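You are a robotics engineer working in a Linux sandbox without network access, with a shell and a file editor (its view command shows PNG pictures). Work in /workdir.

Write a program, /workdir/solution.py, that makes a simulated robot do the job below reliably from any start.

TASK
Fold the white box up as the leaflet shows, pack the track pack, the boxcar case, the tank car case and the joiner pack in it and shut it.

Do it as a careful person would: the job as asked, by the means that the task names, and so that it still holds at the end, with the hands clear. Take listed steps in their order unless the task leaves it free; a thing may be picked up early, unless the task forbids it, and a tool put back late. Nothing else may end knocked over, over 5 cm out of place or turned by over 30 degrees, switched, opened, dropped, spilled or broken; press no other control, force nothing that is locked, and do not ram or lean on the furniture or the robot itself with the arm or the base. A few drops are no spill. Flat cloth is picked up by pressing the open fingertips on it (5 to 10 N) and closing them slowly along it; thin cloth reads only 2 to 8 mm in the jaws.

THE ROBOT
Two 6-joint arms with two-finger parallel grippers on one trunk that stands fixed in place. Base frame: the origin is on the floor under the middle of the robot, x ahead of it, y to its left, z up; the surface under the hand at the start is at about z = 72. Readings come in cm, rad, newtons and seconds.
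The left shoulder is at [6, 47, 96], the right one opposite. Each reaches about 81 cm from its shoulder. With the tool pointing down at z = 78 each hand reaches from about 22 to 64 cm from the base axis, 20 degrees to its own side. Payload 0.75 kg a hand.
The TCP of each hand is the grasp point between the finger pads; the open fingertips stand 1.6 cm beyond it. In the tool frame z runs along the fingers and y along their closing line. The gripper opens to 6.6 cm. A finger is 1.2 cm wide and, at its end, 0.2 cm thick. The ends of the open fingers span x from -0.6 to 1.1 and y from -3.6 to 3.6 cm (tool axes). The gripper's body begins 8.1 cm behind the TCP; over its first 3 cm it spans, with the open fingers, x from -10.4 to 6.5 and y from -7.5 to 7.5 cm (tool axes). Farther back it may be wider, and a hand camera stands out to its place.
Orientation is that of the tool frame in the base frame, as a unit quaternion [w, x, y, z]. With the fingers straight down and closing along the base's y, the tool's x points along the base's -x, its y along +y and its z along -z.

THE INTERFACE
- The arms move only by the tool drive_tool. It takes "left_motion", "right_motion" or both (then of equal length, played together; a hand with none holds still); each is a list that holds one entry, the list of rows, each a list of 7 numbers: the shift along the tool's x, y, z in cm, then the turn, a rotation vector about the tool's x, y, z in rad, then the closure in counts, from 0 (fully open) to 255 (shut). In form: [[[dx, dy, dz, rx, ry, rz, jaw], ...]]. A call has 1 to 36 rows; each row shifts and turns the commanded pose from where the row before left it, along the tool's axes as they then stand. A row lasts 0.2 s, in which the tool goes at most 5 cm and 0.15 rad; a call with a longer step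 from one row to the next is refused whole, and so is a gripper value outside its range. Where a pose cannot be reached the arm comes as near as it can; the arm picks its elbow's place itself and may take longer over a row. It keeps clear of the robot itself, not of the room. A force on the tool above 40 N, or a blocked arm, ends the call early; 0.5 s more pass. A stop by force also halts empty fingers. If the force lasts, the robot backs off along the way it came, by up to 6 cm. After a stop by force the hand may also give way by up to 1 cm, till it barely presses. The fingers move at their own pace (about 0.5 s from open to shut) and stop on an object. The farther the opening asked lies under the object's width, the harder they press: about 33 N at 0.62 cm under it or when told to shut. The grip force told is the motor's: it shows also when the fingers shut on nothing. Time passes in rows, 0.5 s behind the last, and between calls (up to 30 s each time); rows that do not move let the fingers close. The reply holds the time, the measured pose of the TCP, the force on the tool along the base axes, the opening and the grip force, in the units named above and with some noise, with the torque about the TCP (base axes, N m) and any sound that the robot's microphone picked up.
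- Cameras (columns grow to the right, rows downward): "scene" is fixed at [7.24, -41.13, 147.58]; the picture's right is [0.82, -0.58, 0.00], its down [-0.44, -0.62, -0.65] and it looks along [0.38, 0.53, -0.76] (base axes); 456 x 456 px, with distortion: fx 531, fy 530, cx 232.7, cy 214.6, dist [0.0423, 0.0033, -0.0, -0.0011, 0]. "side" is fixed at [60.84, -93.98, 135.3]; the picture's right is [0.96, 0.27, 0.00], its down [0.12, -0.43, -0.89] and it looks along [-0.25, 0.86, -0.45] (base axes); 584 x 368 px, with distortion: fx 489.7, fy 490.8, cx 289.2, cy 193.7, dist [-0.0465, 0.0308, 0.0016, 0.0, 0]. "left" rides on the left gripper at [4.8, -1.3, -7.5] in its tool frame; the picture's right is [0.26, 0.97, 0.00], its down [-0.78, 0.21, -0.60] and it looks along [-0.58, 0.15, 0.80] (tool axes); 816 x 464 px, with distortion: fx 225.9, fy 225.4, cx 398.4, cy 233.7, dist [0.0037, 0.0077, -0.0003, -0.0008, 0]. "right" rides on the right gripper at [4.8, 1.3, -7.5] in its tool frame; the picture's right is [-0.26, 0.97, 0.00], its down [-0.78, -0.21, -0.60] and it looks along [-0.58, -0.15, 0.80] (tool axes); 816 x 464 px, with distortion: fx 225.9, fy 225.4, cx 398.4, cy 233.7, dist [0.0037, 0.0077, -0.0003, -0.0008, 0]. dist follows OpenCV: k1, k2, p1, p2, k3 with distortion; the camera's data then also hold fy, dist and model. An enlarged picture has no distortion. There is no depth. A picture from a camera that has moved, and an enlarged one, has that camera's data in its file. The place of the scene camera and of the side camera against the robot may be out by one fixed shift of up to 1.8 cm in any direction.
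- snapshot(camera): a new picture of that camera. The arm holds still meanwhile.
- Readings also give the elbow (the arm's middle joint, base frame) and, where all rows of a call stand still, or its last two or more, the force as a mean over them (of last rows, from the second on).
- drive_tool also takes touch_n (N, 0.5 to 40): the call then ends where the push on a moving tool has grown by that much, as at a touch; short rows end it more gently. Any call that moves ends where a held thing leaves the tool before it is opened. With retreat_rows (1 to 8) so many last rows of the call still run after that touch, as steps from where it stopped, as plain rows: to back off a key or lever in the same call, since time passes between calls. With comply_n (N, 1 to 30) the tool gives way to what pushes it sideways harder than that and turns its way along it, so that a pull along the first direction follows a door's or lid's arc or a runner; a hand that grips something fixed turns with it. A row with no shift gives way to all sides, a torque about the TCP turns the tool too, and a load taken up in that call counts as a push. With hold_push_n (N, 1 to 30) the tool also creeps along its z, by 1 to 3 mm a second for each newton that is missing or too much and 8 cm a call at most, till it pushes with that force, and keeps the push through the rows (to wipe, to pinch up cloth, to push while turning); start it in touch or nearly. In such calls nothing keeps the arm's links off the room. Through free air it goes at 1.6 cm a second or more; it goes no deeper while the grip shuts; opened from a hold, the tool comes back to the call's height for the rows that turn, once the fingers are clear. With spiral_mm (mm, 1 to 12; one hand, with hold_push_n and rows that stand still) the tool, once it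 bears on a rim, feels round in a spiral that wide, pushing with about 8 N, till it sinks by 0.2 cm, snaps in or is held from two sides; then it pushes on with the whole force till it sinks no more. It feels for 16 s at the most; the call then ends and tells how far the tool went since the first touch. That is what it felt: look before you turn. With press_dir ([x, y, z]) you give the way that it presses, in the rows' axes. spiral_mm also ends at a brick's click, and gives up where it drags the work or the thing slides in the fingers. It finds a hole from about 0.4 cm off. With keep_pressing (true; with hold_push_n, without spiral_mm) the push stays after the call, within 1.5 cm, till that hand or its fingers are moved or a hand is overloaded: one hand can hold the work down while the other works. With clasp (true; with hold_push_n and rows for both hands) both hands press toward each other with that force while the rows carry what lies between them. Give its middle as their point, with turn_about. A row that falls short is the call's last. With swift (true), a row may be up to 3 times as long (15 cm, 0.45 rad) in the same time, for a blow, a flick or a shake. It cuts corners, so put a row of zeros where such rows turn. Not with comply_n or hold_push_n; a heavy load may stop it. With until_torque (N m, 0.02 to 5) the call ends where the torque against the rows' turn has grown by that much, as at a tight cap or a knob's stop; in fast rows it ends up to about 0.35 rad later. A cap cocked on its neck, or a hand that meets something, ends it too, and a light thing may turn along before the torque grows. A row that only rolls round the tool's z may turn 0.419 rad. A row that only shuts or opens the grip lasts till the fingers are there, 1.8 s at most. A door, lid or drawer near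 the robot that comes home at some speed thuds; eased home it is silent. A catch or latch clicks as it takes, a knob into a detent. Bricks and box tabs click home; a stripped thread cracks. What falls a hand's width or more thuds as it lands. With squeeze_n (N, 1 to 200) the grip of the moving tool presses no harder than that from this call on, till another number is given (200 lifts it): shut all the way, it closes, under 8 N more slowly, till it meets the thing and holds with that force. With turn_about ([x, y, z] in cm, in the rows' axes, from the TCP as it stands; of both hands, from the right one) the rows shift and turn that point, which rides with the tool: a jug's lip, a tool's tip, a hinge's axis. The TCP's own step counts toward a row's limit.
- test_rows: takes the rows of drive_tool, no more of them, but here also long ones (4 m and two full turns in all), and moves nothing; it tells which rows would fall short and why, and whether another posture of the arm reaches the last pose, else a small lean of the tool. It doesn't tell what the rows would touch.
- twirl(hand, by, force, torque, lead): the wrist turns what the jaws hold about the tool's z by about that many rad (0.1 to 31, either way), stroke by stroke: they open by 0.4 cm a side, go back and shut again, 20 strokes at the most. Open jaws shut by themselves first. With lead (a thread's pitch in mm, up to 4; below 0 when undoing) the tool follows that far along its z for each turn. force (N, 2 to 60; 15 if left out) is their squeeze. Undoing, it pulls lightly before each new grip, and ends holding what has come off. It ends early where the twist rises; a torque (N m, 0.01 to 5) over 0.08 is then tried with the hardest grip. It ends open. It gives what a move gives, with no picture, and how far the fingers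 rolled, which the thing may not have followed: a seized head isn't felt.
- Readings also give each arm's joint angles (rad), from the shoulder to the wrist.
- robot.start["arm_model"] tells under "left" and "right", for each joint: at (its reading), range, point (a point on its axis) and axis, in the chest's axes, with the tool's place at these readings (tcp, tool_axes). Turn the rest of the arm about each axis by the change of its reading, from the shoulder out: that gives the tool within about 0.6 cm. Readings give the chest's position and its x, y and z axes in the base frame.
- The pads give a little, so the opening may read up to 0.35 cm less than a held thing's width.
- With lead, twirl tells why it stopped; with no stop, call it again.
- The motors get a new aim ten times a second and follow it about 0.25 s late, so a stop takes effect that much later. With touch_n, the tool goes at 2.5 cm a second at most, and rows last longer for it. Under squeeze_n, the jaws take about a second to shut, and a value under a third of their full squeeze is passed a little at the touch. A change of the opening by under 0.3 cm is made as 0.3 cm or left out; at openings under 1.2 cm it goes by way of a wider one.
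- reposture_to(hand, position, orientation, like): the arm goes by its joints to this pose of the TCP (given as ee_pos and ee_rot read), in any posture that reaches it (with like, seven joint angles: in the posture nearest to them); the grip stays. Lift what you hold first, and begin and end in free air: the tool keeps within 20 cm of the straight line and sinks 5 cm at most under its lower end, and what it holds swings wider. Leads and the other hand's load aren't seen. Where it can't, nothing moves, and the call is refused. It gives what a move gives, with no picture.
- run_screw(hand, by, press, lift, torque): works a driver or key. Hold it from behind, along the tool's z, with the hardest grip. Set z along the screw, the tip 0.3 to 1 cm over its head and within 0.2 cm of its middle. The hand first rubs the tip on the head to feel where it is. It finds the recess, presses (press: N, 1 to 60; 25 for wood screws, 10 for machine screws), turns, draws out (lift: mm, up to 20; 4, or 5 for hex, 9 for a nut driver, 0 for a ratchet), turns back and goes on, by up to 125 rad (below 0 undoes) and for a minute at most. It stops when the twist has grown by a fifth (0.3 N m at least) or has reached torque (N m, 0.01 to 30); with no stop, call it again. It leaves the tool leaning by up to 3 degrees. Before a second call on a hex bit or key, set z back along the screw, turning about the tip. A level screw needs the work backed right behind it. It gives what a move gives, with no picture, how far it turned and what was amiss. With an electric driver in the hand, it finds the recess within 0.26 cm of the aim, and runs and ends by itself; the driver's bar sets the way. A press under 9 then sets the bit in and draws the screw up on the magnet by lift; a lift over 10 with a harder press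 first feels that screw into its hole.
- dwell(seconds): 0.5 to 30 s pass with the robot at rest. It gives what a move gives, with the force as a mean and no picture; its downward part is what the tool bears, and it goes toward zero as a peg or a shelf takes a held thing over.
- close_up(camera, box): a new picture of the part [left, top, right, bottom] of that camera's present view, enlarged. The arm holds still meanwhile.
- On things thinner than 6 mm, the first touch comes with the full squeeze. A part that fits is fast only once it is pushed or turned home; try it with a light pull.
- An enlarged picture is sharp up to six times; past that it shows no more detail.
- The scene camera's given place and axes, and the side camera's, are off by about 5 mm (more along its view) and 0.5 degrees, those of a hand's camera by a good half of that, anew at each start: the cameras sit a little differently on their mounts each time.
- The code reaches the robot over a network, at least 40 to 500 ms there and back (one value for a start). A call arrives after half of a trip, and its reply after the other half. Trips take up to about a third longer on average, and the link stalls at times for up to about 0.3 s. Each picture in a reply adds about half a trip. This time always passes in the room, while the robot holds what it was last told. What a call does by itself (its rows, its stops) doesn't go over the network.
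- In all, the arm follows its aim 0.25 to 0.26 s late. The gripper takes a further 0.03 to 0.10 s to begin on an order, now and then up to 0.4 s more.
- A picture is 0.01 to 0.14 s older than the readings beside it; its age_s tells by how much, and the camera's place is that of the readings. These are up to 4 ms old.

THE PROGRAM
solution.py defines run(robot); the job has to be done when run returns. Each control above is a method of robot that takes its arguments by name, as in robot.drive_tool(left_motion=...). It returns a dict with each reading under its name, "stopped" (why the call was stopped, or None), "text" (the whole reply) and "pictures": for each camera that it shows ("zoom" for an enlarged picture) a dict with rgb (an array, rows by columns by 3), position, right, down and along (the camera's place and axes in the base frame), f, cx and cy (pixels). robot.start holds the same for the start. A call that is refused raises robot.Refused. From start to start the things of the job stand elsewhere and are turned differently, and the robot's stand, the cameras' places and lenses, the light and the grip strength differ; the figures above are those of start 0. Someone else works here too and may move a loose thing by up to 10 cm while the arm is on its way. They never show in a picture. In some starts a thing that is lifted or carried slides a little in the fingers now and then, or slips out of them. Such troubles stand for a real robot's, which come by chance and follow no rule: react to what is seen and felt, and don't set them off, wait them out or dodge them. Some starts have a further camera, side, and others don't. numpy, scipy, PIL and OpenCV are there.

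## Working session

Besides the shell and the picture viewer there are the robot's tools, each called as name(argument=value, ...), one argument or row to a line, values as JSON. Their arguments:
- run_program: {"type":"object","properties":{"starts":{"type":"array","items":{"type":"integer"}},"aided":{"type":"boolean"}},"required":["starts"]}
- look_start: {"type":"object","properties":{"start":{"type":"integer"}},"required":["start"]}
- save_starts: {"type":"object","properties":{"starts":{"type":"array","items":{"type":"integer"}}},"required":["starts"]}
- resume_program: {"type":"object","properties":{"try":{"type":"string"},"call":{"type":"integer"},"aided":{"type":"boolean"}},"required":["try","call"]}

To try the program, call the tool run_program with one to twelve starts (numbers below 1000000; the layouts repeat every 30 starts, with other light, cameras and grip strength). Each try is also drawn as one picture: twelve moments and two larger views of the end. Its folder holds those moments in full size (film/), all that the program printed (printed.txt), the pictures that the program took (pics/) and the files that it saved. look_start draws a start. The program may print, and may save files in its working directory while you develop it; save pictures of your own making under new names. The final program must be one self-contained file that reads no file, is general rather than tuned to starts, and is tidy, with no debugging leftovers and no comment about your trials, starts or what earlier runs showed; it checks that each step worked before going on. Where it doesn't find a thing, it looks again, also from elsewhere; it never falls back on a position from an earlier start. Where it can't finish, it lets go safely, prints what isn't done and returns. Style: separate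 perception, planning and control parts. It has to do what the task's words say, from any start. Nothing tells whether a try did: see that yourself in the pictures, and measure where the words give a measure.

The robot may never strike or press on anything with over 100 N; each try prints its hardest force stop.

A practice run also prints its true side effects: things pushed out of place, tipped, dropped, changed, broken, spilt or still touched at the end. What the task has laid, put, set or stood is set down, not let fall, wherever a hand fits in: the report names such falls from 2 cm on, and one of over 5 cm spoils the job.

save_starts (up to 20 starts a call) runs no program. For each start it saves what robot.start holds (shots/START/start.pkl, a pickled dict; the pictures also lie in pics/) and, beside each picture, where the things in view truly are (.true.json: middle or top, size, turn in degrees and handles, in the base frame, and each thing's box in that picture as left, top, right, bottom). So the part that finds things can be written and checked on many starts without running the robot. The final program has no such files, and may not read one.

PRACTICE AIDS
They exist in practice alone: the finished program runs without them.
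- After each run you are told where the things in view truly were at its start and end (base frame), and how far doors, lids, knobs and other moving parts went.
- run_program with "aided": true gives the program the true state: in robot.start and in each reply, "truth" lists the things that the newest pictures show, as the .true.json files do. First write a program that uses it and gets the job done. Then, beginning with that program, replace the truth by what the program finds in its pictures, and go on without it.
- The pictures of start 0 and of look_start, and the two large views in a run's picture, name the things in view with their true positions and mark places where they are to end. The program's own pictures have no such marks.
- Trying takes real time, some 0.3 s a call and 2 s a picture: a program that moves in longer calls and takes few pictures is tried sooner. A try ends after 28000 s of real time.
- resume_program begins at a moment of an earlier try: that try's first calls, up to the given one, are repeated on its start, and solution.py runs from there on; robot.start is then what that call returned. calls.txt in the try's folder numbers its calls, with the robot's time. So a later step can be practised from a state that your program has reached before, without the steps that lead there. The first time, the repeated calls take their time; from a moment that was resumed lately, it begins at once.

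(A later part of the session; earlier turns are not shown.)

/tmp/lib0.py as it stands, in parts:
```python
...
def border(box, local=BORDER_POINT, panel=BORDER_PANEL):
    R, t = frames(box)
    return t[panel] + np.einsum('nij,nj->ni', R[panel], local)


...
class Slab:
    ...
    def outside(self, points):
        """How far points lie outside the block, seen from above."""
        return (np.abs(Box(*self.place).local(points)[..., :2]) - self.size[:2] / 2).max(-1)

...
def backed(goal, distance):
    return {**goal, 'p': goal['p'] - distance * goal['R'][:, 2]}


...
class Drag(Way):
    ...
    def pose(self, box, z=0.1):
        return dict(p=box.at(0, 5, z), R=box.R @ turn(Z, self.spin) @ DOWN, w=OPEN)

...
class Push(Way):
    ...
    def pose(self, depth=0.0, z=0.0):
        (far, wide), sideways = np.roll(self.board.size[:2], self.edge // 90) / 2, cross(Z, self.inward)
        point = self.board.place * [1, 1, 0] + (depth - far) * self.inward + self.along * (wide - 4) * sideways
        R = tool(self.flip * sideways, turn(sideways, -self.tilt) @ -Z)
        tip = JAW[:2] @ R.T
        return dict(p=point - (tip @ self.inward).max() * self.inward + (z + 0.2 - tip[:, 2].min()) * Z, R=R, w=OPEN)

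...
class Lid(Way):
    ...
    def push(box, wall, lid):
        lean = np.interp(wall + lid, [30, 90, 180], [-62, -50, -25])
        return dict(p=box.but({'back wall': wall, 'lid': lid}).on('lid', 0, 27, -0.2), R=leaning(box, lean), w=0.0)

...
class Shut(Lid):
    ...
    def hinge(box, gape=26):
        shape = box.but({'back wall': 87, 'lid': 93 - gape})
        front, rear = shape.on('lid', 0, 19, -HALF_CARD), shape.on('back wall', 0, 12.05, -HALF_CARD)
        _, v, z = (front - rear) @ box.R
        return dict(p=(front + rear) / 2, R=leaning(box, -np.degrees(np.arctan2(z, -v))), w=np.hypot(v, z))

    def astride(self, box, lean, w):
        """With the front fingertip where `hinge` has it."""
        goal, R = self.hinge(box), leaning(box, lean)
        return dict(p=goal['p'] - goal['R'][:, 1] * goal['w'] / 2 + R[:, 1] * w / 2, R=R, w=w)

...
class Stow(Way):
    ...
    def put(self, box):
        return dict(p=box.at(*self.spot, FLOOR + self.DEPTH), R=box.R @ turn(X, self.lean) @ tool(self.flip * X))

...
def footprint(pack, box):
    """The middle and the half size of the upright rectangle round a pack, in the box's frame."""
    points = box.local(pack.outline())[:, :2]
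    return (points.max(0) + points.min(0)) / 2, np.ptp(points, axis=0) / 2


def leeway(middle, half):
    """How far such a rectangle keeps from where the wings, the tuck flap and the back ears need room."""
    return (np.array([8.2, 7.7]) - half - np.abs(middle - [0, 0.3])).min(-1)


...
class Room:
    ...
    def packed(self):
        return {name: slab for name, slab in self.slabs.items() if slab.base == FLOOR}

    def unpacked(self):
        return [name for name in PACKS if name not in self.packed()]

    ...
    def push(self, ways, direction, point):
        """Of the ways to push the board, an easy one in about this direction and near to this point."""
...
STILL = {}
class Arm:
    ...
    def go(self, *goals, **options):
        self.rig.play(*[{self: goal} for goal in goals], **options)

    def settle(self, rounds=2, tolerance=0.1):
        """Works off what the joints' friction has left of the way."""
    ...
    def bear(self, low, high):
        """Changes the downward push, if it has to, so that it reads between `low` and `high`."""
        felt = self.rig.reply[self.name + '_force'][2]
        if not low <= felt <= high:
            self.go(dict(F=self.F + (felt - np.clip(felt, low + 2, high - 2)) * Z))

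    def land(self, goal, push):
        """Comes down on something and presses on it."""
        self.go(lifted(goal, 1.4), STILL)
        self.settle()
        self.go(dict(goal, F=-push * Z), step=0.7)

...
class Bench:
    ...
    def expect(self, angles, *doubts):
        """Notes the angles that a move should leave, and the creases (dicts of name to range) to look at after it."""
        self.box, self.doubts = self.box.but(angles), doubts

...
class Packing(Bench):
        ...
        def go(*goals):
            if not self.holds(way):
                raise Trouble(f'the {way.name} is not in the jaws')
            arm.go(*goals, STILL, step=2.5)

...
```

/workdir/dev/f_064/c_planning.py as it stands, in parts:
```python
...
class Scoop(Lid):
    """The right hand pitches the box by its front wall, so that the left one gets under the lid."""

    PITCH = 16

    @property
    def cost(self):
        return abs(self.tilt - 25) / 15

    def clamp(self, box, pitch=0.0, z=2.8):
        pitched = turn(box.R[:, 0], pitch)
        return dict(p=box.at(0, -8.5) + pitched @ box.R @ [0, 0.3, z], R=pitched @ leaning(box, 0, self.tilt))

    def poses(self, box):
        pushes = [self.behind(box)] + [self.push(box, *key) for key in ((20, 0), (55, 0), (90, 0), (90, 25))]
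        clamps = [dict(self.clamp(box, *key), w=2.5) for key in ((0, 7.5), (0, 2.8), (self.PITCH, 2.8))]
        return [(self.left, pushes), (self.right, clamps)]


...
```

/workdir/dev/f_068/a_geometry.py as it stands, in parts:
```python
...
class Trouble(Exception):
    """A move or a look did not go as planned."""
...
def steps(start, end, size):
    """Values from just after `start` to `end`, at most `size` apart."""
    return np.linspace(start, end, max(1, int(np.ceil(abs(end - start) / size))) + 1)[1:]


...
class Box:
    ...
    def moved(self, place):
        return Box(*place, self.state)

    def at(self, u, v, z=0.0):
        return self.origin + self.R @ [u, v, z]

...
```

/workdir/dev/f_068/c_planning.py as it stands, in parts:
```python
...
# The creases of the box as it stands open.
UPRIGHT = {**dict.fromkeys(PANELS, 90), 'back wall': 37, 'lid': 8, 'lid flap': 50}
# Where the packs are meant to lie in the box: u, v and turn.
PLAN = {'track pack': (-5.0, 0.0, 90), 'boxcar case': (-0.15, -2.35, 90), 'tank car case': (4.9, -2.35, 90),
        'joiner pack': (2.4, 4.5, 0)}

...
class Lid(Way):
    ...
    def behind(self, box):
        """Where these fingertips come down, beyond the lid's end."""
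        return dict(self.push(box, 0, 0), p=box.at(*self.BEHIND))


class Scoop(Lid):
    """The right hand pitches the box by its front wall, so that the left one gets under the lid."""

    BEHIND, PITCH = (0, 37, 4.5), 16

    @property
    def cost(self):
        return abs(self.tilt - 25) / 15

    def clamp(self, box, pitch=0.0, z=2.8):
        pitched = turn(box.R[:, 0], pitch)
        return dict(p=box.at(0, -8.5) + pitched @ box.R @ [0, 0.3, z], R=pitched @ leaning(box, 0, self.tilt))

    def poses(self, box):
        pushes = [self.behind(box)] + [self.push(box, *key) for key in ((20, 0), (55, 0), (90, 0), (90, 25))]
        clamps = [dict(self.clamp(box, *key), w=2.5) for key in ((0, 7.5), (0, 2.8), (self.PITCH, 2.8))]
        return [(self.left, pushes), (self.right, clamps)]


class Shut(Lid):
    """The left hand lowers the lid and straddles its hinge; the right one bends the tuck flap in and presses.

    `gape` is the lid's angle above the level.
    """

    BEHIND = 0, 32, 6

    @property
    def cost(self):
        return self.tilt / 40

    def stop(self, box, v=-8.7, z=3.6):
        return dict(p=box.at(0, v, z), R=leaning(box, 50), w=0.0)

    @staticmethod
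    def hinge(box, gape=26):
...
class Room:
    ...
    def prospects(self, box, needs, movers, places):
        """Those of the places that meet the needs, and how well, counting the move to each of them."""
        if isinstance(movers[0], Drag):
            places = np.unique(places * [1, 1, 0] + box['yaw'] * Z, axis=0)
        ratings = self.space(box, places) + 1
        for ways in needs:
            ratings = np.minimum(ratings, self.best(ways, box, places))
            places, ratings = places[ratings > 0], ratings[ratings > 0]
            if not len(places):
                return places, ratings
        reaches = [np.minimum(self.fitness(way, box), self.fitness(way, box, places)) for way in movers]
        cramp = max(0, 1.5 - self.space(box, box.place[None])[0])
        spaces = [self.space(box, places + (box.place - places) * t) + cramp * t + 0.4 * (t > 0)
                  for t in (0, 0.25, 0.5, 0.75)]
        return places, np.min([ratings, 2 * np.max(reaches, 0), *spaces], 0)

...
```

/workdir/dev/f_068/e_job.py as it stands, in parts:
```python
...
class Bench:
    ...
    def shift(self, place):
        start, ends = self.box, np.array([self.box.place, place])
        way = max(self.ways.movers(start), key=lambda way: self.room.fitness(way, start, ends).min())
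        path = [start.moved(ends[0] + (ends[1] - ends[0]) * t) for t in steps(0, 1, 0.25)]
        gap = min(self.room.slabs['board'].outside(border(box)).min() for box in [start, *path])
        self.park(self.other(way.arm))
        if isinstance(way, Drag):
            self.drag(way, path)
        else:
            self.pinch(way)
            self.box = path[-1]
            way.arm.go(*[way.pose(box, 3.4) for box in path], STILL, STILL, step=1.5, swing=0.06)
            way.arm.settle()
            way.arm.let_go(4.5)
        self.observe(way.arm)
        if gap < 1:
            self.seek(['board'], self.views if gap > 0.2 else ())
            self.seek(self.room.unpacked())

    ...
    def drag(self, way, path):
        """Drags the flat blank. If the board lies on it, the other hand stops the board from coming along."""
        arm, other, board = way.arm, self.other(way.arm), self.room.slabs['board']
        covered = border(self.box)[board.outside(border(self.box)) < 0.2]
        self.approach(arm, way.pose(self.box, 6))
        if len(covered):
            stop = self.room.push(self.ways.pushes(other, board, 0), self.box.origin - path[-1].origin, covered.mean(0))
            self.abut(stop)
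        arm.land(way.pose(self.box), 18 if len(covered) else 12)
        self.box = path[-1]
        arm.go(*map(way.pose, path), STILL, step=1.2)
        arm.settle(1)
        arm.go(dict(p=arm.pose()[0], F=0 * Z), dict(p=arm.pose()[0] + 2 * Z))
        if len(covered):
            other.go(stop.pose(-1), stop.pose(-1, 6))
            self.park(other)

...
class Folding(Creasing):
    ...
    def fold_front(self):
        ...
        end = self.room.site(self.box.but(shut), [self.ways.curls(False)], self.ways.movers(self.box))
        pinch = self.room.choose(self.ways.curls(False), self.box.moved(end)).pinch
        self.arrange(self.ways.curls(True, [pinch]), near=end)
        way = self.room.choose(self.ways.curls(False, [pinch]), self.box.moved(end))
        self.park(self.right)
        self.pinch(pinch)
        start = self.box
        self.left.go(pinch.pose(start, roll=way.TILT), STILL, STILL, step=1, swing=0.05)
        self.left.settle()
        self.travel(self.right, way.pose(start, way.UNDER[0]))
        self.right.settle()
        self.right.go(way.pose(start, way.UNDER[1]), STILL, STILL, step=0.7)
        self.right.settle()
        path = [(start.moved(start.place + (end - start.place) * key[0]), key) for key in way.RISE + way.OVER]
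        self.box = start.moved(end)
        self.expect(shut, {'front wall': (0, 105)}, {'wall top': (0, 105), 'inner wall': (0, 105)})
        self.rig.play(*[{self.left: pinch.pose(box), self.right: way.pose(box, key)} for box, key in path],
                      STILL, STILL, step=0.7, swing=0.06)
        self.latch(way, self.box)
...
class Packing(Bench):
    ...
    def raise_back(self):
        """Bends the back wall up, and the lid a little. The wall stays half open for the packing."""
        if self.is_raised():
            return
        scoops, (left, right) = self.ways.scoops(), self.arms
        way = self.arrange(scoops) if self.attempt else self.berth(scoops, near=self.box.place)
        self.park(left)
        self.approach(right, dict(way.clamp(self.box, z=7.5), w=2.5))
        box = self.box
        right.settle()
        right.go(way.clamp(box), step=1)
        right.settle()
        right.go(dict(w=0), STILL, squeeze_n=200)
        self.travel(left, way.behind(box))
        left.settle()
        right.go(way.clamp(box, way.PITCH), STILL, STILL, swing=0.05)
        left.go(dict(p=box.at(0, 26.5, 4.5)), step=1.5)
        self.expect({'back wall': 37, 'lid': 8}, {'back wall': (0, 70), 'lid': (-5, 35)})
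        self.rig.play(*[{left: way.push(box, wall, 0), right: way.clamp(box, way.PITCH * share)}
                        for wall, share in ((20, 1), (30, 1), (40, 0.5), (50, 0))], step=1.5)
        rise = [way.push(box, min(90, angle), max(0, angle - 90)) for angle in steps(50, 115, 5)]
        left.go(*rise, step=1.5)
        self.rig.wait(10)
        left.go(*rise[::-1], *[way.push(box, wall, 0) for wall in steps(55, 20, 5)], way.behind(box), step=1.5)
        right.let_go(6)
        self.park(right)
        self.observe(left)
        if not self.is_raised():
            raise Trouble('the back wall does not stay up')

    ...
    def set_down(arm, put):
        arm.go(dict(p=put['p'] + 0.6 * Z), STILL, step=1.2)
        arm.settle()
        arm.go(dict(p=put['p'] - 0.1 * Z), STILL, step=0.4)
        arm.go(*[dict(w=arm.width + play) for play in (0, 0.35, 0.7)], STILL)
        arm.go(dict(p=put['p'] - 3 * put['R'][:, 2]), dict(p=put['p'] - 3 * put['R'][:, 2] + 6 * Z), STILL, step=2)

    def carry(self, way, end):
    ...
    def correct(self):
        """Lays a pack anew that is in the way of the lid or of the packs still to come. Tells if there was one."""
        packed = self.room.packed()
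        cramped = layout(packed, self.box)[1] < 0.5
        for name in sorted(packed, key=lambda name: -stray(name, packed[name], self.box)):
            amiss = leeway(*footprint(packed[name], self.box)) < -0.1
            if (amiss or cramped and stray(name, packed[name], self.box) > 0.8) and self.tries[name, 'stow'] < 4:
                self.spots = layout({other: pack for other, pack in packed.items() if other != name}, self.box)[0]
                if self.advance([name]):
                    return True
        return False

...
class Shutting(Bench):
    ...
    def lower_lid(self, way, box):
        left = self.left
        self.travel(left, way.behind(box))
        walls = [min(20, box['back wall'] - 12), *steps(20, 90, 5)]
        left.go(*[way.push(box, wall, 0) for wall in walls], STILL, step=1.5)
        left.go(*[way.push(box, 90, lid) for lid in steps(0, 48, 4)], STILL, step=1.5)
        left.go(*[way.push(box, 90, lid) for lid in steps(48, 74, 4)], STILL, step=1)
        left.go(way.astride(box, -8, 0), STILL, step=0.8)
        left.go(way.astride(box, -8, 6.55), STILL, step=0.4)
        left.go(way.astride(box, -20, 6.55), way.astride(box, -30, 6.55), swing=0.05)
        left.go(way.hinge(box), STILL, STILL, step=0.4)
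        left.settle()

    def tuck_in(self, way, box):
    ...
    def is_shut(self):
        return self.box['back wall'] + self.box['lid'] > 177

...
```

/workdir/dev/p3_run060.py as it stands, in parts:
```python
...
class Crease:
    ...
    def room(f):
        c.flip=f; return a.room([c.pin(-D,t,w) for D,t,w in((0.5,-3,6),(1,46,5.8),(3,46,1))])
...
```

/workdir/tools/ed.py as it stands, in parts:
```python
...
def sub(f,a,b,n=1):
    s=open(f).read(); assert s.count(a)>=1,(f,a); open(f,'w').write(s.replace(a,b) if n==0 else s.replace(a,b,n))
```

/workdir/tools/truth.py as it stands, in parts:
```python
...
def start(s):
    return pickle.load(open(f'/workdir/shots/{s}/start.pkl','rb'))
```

```bash
cd /workdir; cat > /tmp/fix.py <<'EOF'
import sys; sys.path.insert(0,'tools')
from ed import *
# A
sub(E,"""        left.go(way.astride(box, -20, 6.55), way.astride(box, -30, 6.55), swing=0.05)
        left.go(way.hinge(box), STILL, STILL, step=0.4)
        left.settle()
""","""        left.go(way.astride(box, -20, 6.55), way.astride(box, -30, 6.55), STILL, swing=0.05)
        left.settle(3)
        left.go(way.hinge(box), STILL, STILL, step=0.4)
        left.settle()
        if left.pose()[0][2] > left.p[2] + 1:
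            raise Trouble('the fingers did not get astride the hinge')
""")
# B
sub(E,"steps(50, 115, 5)]","steps(50, 120, 5)]")
sub(E,"self.expect({'back wall': 37, 'lid': 8},","self.expect({'back wall': 37, 'lid': 11},")
sub(C,"'back wall': 37, 'lid': 8, 'lid flap': 50}","'back wall': 37, 'lid': 11, 'lid flap': 50}")
sub(C,"(90, 0), (90, 25))]","(90, 0), (90, 30))]")
sub(C,"""        return dict(self.push(box, 0, 0), p=box.at(*self.BEHIND))
""","""        low = box['back wall'] + box['lid'] < 32
        return dict(self.push(box, 0, 0), p=box.at(0, 37, 4.5) if low else box.at(0, 32, 6))
""")
sub(C,"    BEHIND, PITCH = (0, 37, 4.5), 16\n","    PITCH = 16\n")
sub(C,"    BEHIND = 0, 32, 6\n\n","")
sub(E,"""        walls = [min(20, box['back wall'] - 12), *steps(20, 90, 5)]
""","""        left.settle()
        walls = [np.clip(box['back wall'] - 12, 12.5, 20), *steps(20, 90, 5)]
""")
# C
sub(C,"""'boxcar case': (-0.15, -2.35, 90), 'tank car case': (4.9, -2.35, 90),
        'joiner pack': (2.4, 4.5, 0)}""","""'boxcar case': (-0.15, -1.4, 90), 'tank car case': (4.9, -1.4, 90),
        'joiner pack': (2.4, 5.1, 0)}""")
sub(E,"leeway(*footprint(packed[name], self.box)) < -0.1","leeway(*footprint(packed[name], self.box)) < (0.7 if self.room.unpacked() else 0.0)")
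sub(E,"""for play in (0, 0.35, 0.7)], STILL)
        arm.go(dict(p=put['p'] - 3 * put['R'][:, 2]), dict(p=put['p'] - 3 * put['R'][:, 2] + 6 * Z), STILL, step=2)
""","""for play in (0, 0.35, 0.7)], STILL, squeeze_n=5)
        clear = backed(put, 3)['p']
        arm.go(dict(p=clear), dict(p=clear + 6 * Z), STILL, step=2, squeeze_n=22)
""")
sub(E,"self.box['lid'] > 177","self.box['lid'] > 179")
# D
sub(C,"for t in (0, 0.25, 0.5, 0.75)]","for t in (0, 0.2, 0.4, 0.55, 0.7, 0.8, 0.9)]")
sub(E,"""        path = [start.moved(ends[0] + (ends[1] - ends[0]) * t) for t in steps(0, 1, 0.25)]
        gap = min(self.room.slabs['board'].outside(border(box)).min() for box in [start, *path])
""","""        stages = [start.moved(stage) for stage in np.linspace(*ends, 13)]
        path, gap = stages[3::3], min(self.room.slabs['board'].outside(border(box)).min() for box in stages)
""")
# E
sub(E,"""        arm.land(way.pose(self.box), 18 if len(covered) else 12)
        self.box = path[-1]
        arm.go(*map(way.pose, path), STILL, step=1.2)
""","""        push = 18 if len(covered) else 12
        arm.land(way.pose(self.box), push)
        for self.box in path:
            arm.bear(push - 2, push + 8)
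            arm.go(way.pose(self.box), STILL, step=1.2)
""")
EOF
python3 /tmp/fix.py; grep -n "def steps" -A6 dev/f/a_geometry.py; grep -n "PACKS = " -A6 dev/f/*.py; grep -n "^BOARD" dev/f/*.py; cat tools/simpack.py | head -80; cat dev/hy.py | head -150
```

```text
74:def steps(start, end, size):
75-    """Values from just after `start` to `end`, at most `size` apart."""
76-    return np.linspace(start, end, max(1, int(np.ceil(abs(end - start) / size))) + 1)[1:]
77-
78-
79-def grid(*axes):
80-    return np.stack(np.meshgrid(*axes, indexing='ij'), -1).reshape(-1, len(axes))
dev/f/b_perception.py:522:PACKS = {'track pack': Slab((11.5, 3.2, 1.8), (54, 17, 0.55)),
dev/f/b_perception.py-523-         'boxcar case': Slab((7.8, 3.8, 2.1), (2, 21, 0.35)),
dev/f/b_perception.py-524-         'tank car case': Slab((7.8, 3.8, 2.1), (130, 65, 0.15)),
dev/f/b_perception.py-525-         'joiner pack': Slab((5.2, 3.6, 2.0), (220, 45, 0.25))}
dev/f/b_perception.py-526-BOARD = Slab((28.0, 15.0, 0.6), (30, 15, 0.3))
dev/f/b_perception.py-527-
dev/f/b_perception.py-528-
dev/f/b_perception.py:526:BOARD = Slab((28.0, 15.0, 0.6), (30, 15, 0.3))
"""mock from the packing on (true calibration)"""
import sys; sys.argv,args=sys.argv[:1],sys.argv[1:]
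src=open('/workdir/tools/sim.py').read().split("if __name__==")[0]; exec(compile(src,'sim','exec'))
V='-v' in args
for n in map(int,[a for a in args if a!='-v']):
    m=Sim(n); j=Dry(m); t0=time.time(); print('LAYOUT',n,flush=True)
    for a in j.arms: a.eye.learn(m.eyes[a.name].values); a.eye.grey=np.full(3,150.); a.sync(); j.samples[a]=a.look()
    j.room=copy.deepcopy(m.room); j.lookouts={a:Lookouts(a,j.room) for a in j.arms}; j.views=[1]
    box=m.box.but({**{k:90 for k in PANELS if 'side' in k or 'ear' in k or k in('front wall','wall top','inner wall')},'right lid wing':99,'left lid wing':99,'lid flap':50})
    j.box=m.box=box.moved(j.room.site(box,[j.ways.scoops(),*j.ways.loading()],j.ways.movers(box),(setattr(j,'box',box.moved((35,30,0))),[j.grasps(k) for k in PACKS])[1])).but({'back wall':37,'lid':8})
    if V: print('   box',j.box.place)
    try: print(j.achieve('fill',j.fill),'shut %.1f'%j.room.standing([j.ways.shuts()],j.box),j.box.place.round(),{k[0][:2]+k[1][:3]:v for k,v in j.tries.items()},'robot %.0f cpu %.0f'%(m.r['t'],time.time()-t0),flush=True)
    except SystemExit: sheet(m.shots)
    except Exception: traceback.print_exc(limit=-1)


import traceback
AID=False; DIAG=open('diag.txt','w'); OBS=[]; APP=[]; STATES=[]; SPOTS=[]; FRESH=set()
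_note=note
def note(r): _note(r); FRESH.update(SEEN)
def short(k): return k if k in PLACE else ''.join(w[0] for w in k.split())
_likeness=likeness
def likeness(box,view):
    r=_likeness(box,view)
    if r<0.4: print('#%d likeness %.2f'%(len(LOG),r),file=DIAG,flush=True)
    return r
class Hybrid(Job):
    gauge=None
    def say(s,*a): print('#%d t%.0f'%(len(LOG),s.rig.reply['t']),*a,file=DIAG,flush=True)
    def state(s):
        r=s.room
        return copy.deepcopy(dict(n=len(LOG),box=s.box.state,gauge=s.gauge,doubts=s.doubts,clicks=s.rig.clicks,room=(r.edge,r.wall,r.leaflet.place,{k:(v.place,v.base) for k,v in r.slabs.items()}),
            arms={a.name:dict(mount=a.eye.mount,values=a.eye.values,grey=a.eye.grey,**{k:v for k,v in vars(a).items() if k not in('rig','nominal','eye')}) for a in s.arms}))
    def to_cal(s,x,y,yaw):
        t,c=s.gauge; return np.r_[Box(*c).at(*Box(*t).local(np.array([x,y,0.])))[:2],yaw+c[2]-t[2]]
    def truth(s,names=()):
        if not TRUTH: return None
        for name in names:
            if name not in FRESH:
                c=s.scene; d=true_box().on(name,*PANELS[name][1])+TABLE-c['position']; z=d@c['along']; H,W=c['rgb'].shape[:2]
                u=np.clip(c['cx']+c['f']*(d@c['right'])/z,30,W-30); v=np.clip(c['cy']+c['f']*(d@c['down'])/z,30,H-30)
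                s.rig.call('close_up',camera='scene',box=[int(x) for x in(u-30,v-30,u+30,v+30)])
        b=true_box(); return b.moved(s.to_cal(*b.place))
    def survey(s):
        s.scene=s.rig.robot.start['pictures']['scene']; super().survey(); r=s.room
        if TRUTH: s.gauge=true_box().place,s.box.place
        s.say('survey',s.box.place,s.gauge and s.gauge[0],'edge %.1f wall %.1f'%(r.edge,r.wall),r.leaflet.place,{k[:4]:v.place.round(1).tolist() for k,v in r.slabs.items()})
    def observe(s,arm):
        groups=s.doubts; names=[n for g in groups for n in g]; FRESH.clear(); n0=len(LOG); before=s.state(); err=None; t0=time.process_time()
        try: super().observe(arm)
        except Trouble as e: err=e
        n1=len(LOG); T=s.truth(names); OBS.append(dict(before,n1=n1,arm=arm.name,groups=groups,got=None if err else s.box.state,true=T and T.state,fresh=set(FRESH),tilt=T and TRUTH['white box']['tilt']))
        pics=sum(e['name']=='snapshot' for e in LOG[n0:n1])
        if T is None:
            s.say('obs',len(OBS)-1,arm.name[0],pics,'FAIL '+str(err) if err else '',' '.join('%s %.1f'%(short(k),s.box[k]) for k in[*PLACE,*names]))
            if err: raise err
            return
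        d={k:s.box[k]-T[k] for k in[*PLACE,*names]}; bad=err or max(abs(d['x']),abs(d['y']),abs(d['yaw'])/4,*[abs(d[k])/14 for k in names])>0.5
        drift={short(k):(round(T[k]),round(s.box[k])) for k in FRESH if k in PANELS and k not in names and abs(T[k]-s.box[k])>4}
        s.say('obs',len(OBS)-1,arm.name[0],pics,'cpu%.0f'%(time.process_time()-t0),'FAIL '+str(err) if err else 'BAD' if bad else '',' '.join('%s %.1f(%+.1f)'%(short(k),T[k],d[k]) for k in d),drift or '','tilt %s'%TRUTH['white box']['tilt'] if TRUTH['white box']['tilt'] else '')
        if err: raise err
    def approach(s,arm,goal):
        FRESH.clear(); before=s.state(); k=len(OBS)
        try: super().approach(arm,goal)
        finally:
            n1=[i for i in range(before['n'],len(LOG)) if LOG[i]['name']=='snapshot']; T=s.truth()
            if len(OBS)>k: s.say('app looked again')
            if n1: APP.append(dict(before,n1=n1[0]+1,true=T and T.state))
    def spot(s,name,views,near=None):
        ok=super().spot(name,views,near); t=TRUTH.get(name.replace('board','packing board')); got=s.room.slabs.get(name); d=''
        if s.gauge and t and got:
            d=got.place-s.to_cal(*t['centre'][:2],t['yaw']); d[2]=(d[2]+90)%180-90; d='err %s z %s tilt %s'%(d.round(1),t['foot_top_z'],t['tilt'])
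        if s.views:
            SPOTS.append(dict(s.state(),name=name,count=len(views),near=near,true=t))
            s.say('spot',name[:5],'' if ok else 'UNSEEN',len(views),*(['%.2f'%got.clearness,got.base,'TIPPED' if got.size[2]>3 else '',s.box.local(got.place*[1,1,0])[:2].round(1) if got.base==FLOOR else got.place.round(1)] if got else []),d)
        return ok
    def look_afresh(s): s.say('afresh'); super().look_afresh()
    def shift(s,place): s.say('shift',s.box.place,place); super().shift(place)
    def lift_edge(s,way):
        r=super().lift_edge(way); s.say('lift',short(way.name),way.arm.name[0],way.along,way.flip,r); return r
    def latch(s,way,box): super().latch(way,box); s.say('latch',s.rig.clicks)
    def carry(s,way,end): s.say('carry' if end.base==FLOOR else 'RELAY',way.name,way.arm.name,way.lean,way.roll,'%.1f'%way.limit,*(('%.1f'%s.room.fitness(way,s.box),way.spot) if end.base==FLOOR else (end.place,end.base))); super().carry(way,end)
    def abut(s,way): s.say('abut',way.arm.name,way.edge,way.along,way.tilt,way.flip,way.pose()['p']); super().abut(way)
    def tuck_in(s,way,box): s.say('tuck tilt',way.tilt,'%.1f'%s.room.fitness(way,box)); super().tuck_in(way,box)
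    def achieve(s,name,step):
        def g():
            if s.room: STATES.append(dict(s.state(),step=name))
            TAG[0]=name; s.say('==',name,s.attempt or '')
            try: step()
            except (Trouble,ValueError) as e: s.say('TROUBLE',repr(e),[x.name+':%d'%x.lineno for x in traceback.extract_tb(e.__traceback__)[1:] if x.name not in('g','play','send','go')]); raise
        return super().achieve(name,g)
def run(robot):
    note(robot.start); job=Hybrid(robot)
    try:
        undone=job.work(); print('undone',undone); job.say('END',undone)
    except Exception: traceback.print_exc(limit=-3,file=DIAG); DIAG.flush(); print('CRASH')
    finally: save(robot,obs=OBS,app=APP,states=STATES,spots=SPOTS)
```

```bash
cd /workdir; cat tools/laid.py; ls; ls runs/068* 2>/dev/null | head -30
```

```text
import sys,glob,re,os; sys.path.insert(0,'/workdir/tools')
from dump import *
for run in sys.argv[1:]:
    if not os.path.exists('/workdir/runs/'+run+'/log.pkl'): continue
    txt=open('/workdir/runs/'+run+'/diag.txt').read()
    cs=re.findall(r'#(\d+) t\d+ carry (\w+ (?:car )?\w+) (left|right) (\S+) (\S+) \S+ \S+ \[([^\]]*)\]',txt)
    if not cs: continue
    d=load(run); m=re.search(r'#(\d+) t\d+ == shut',txt); end=int(m[1]) if m else len(d['log'])
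    def truth(n):
        T={}
        for l in d['log'][:n]: T.update({t['name'].replace('white box ',''):t for t in l['reply'].get('truth') or []})
        B=Box(*T['white box']['centre'][:2],T['white box']['yaw'])
        return {n:(B.local(np.r_[T[n]['centre'][:2],0])[:2],(T[n]['yaw']-B['yaw']+45)%90-45) for n in PACKS if n in T}
    fin=truth(end); out=[]
    for n,name,arm,lean,roll,spot in cs:
        spot=np.array(spot.split(),float)
        nxt=re.search(r'#(\d+) t\d+ spot %s\s+\d \S+ 0.16\s+\[([^\]]*)\]'%name[:5].ljust(5).strip(),txt[txt.index('#%s t'%n):])
        if not nxt: continue
        t=truth(int(nxt[1]))[name]; est=np.array(nxt[2].split(),float)
        print(run[-8:],name[:5],arm[0],lean.rjust(3),roll.rjust(3),'spot',spot.round(1),'off',(t[0]-spot).round(1),'est-true',(est-t[0]).round(1),'final',fin[name][0].round(1),'%.0f'%fin[name][1])
dev
diag.txt
pics
runs
shots
solution.py
start0
tools
runs/068_start101:
calls.txt
diag.txt
film
film.png
log.pkl
pics
printed.txt
solution.py

runs/068_start104:
calls.txt
diag.txt
film
film.png
log.pkl
pics
printed.txt
solution.py

runs/068_start111:
calls.txt
diag.txt
film
film.png
log.pkl
pics
printed.txt
solution.py
```

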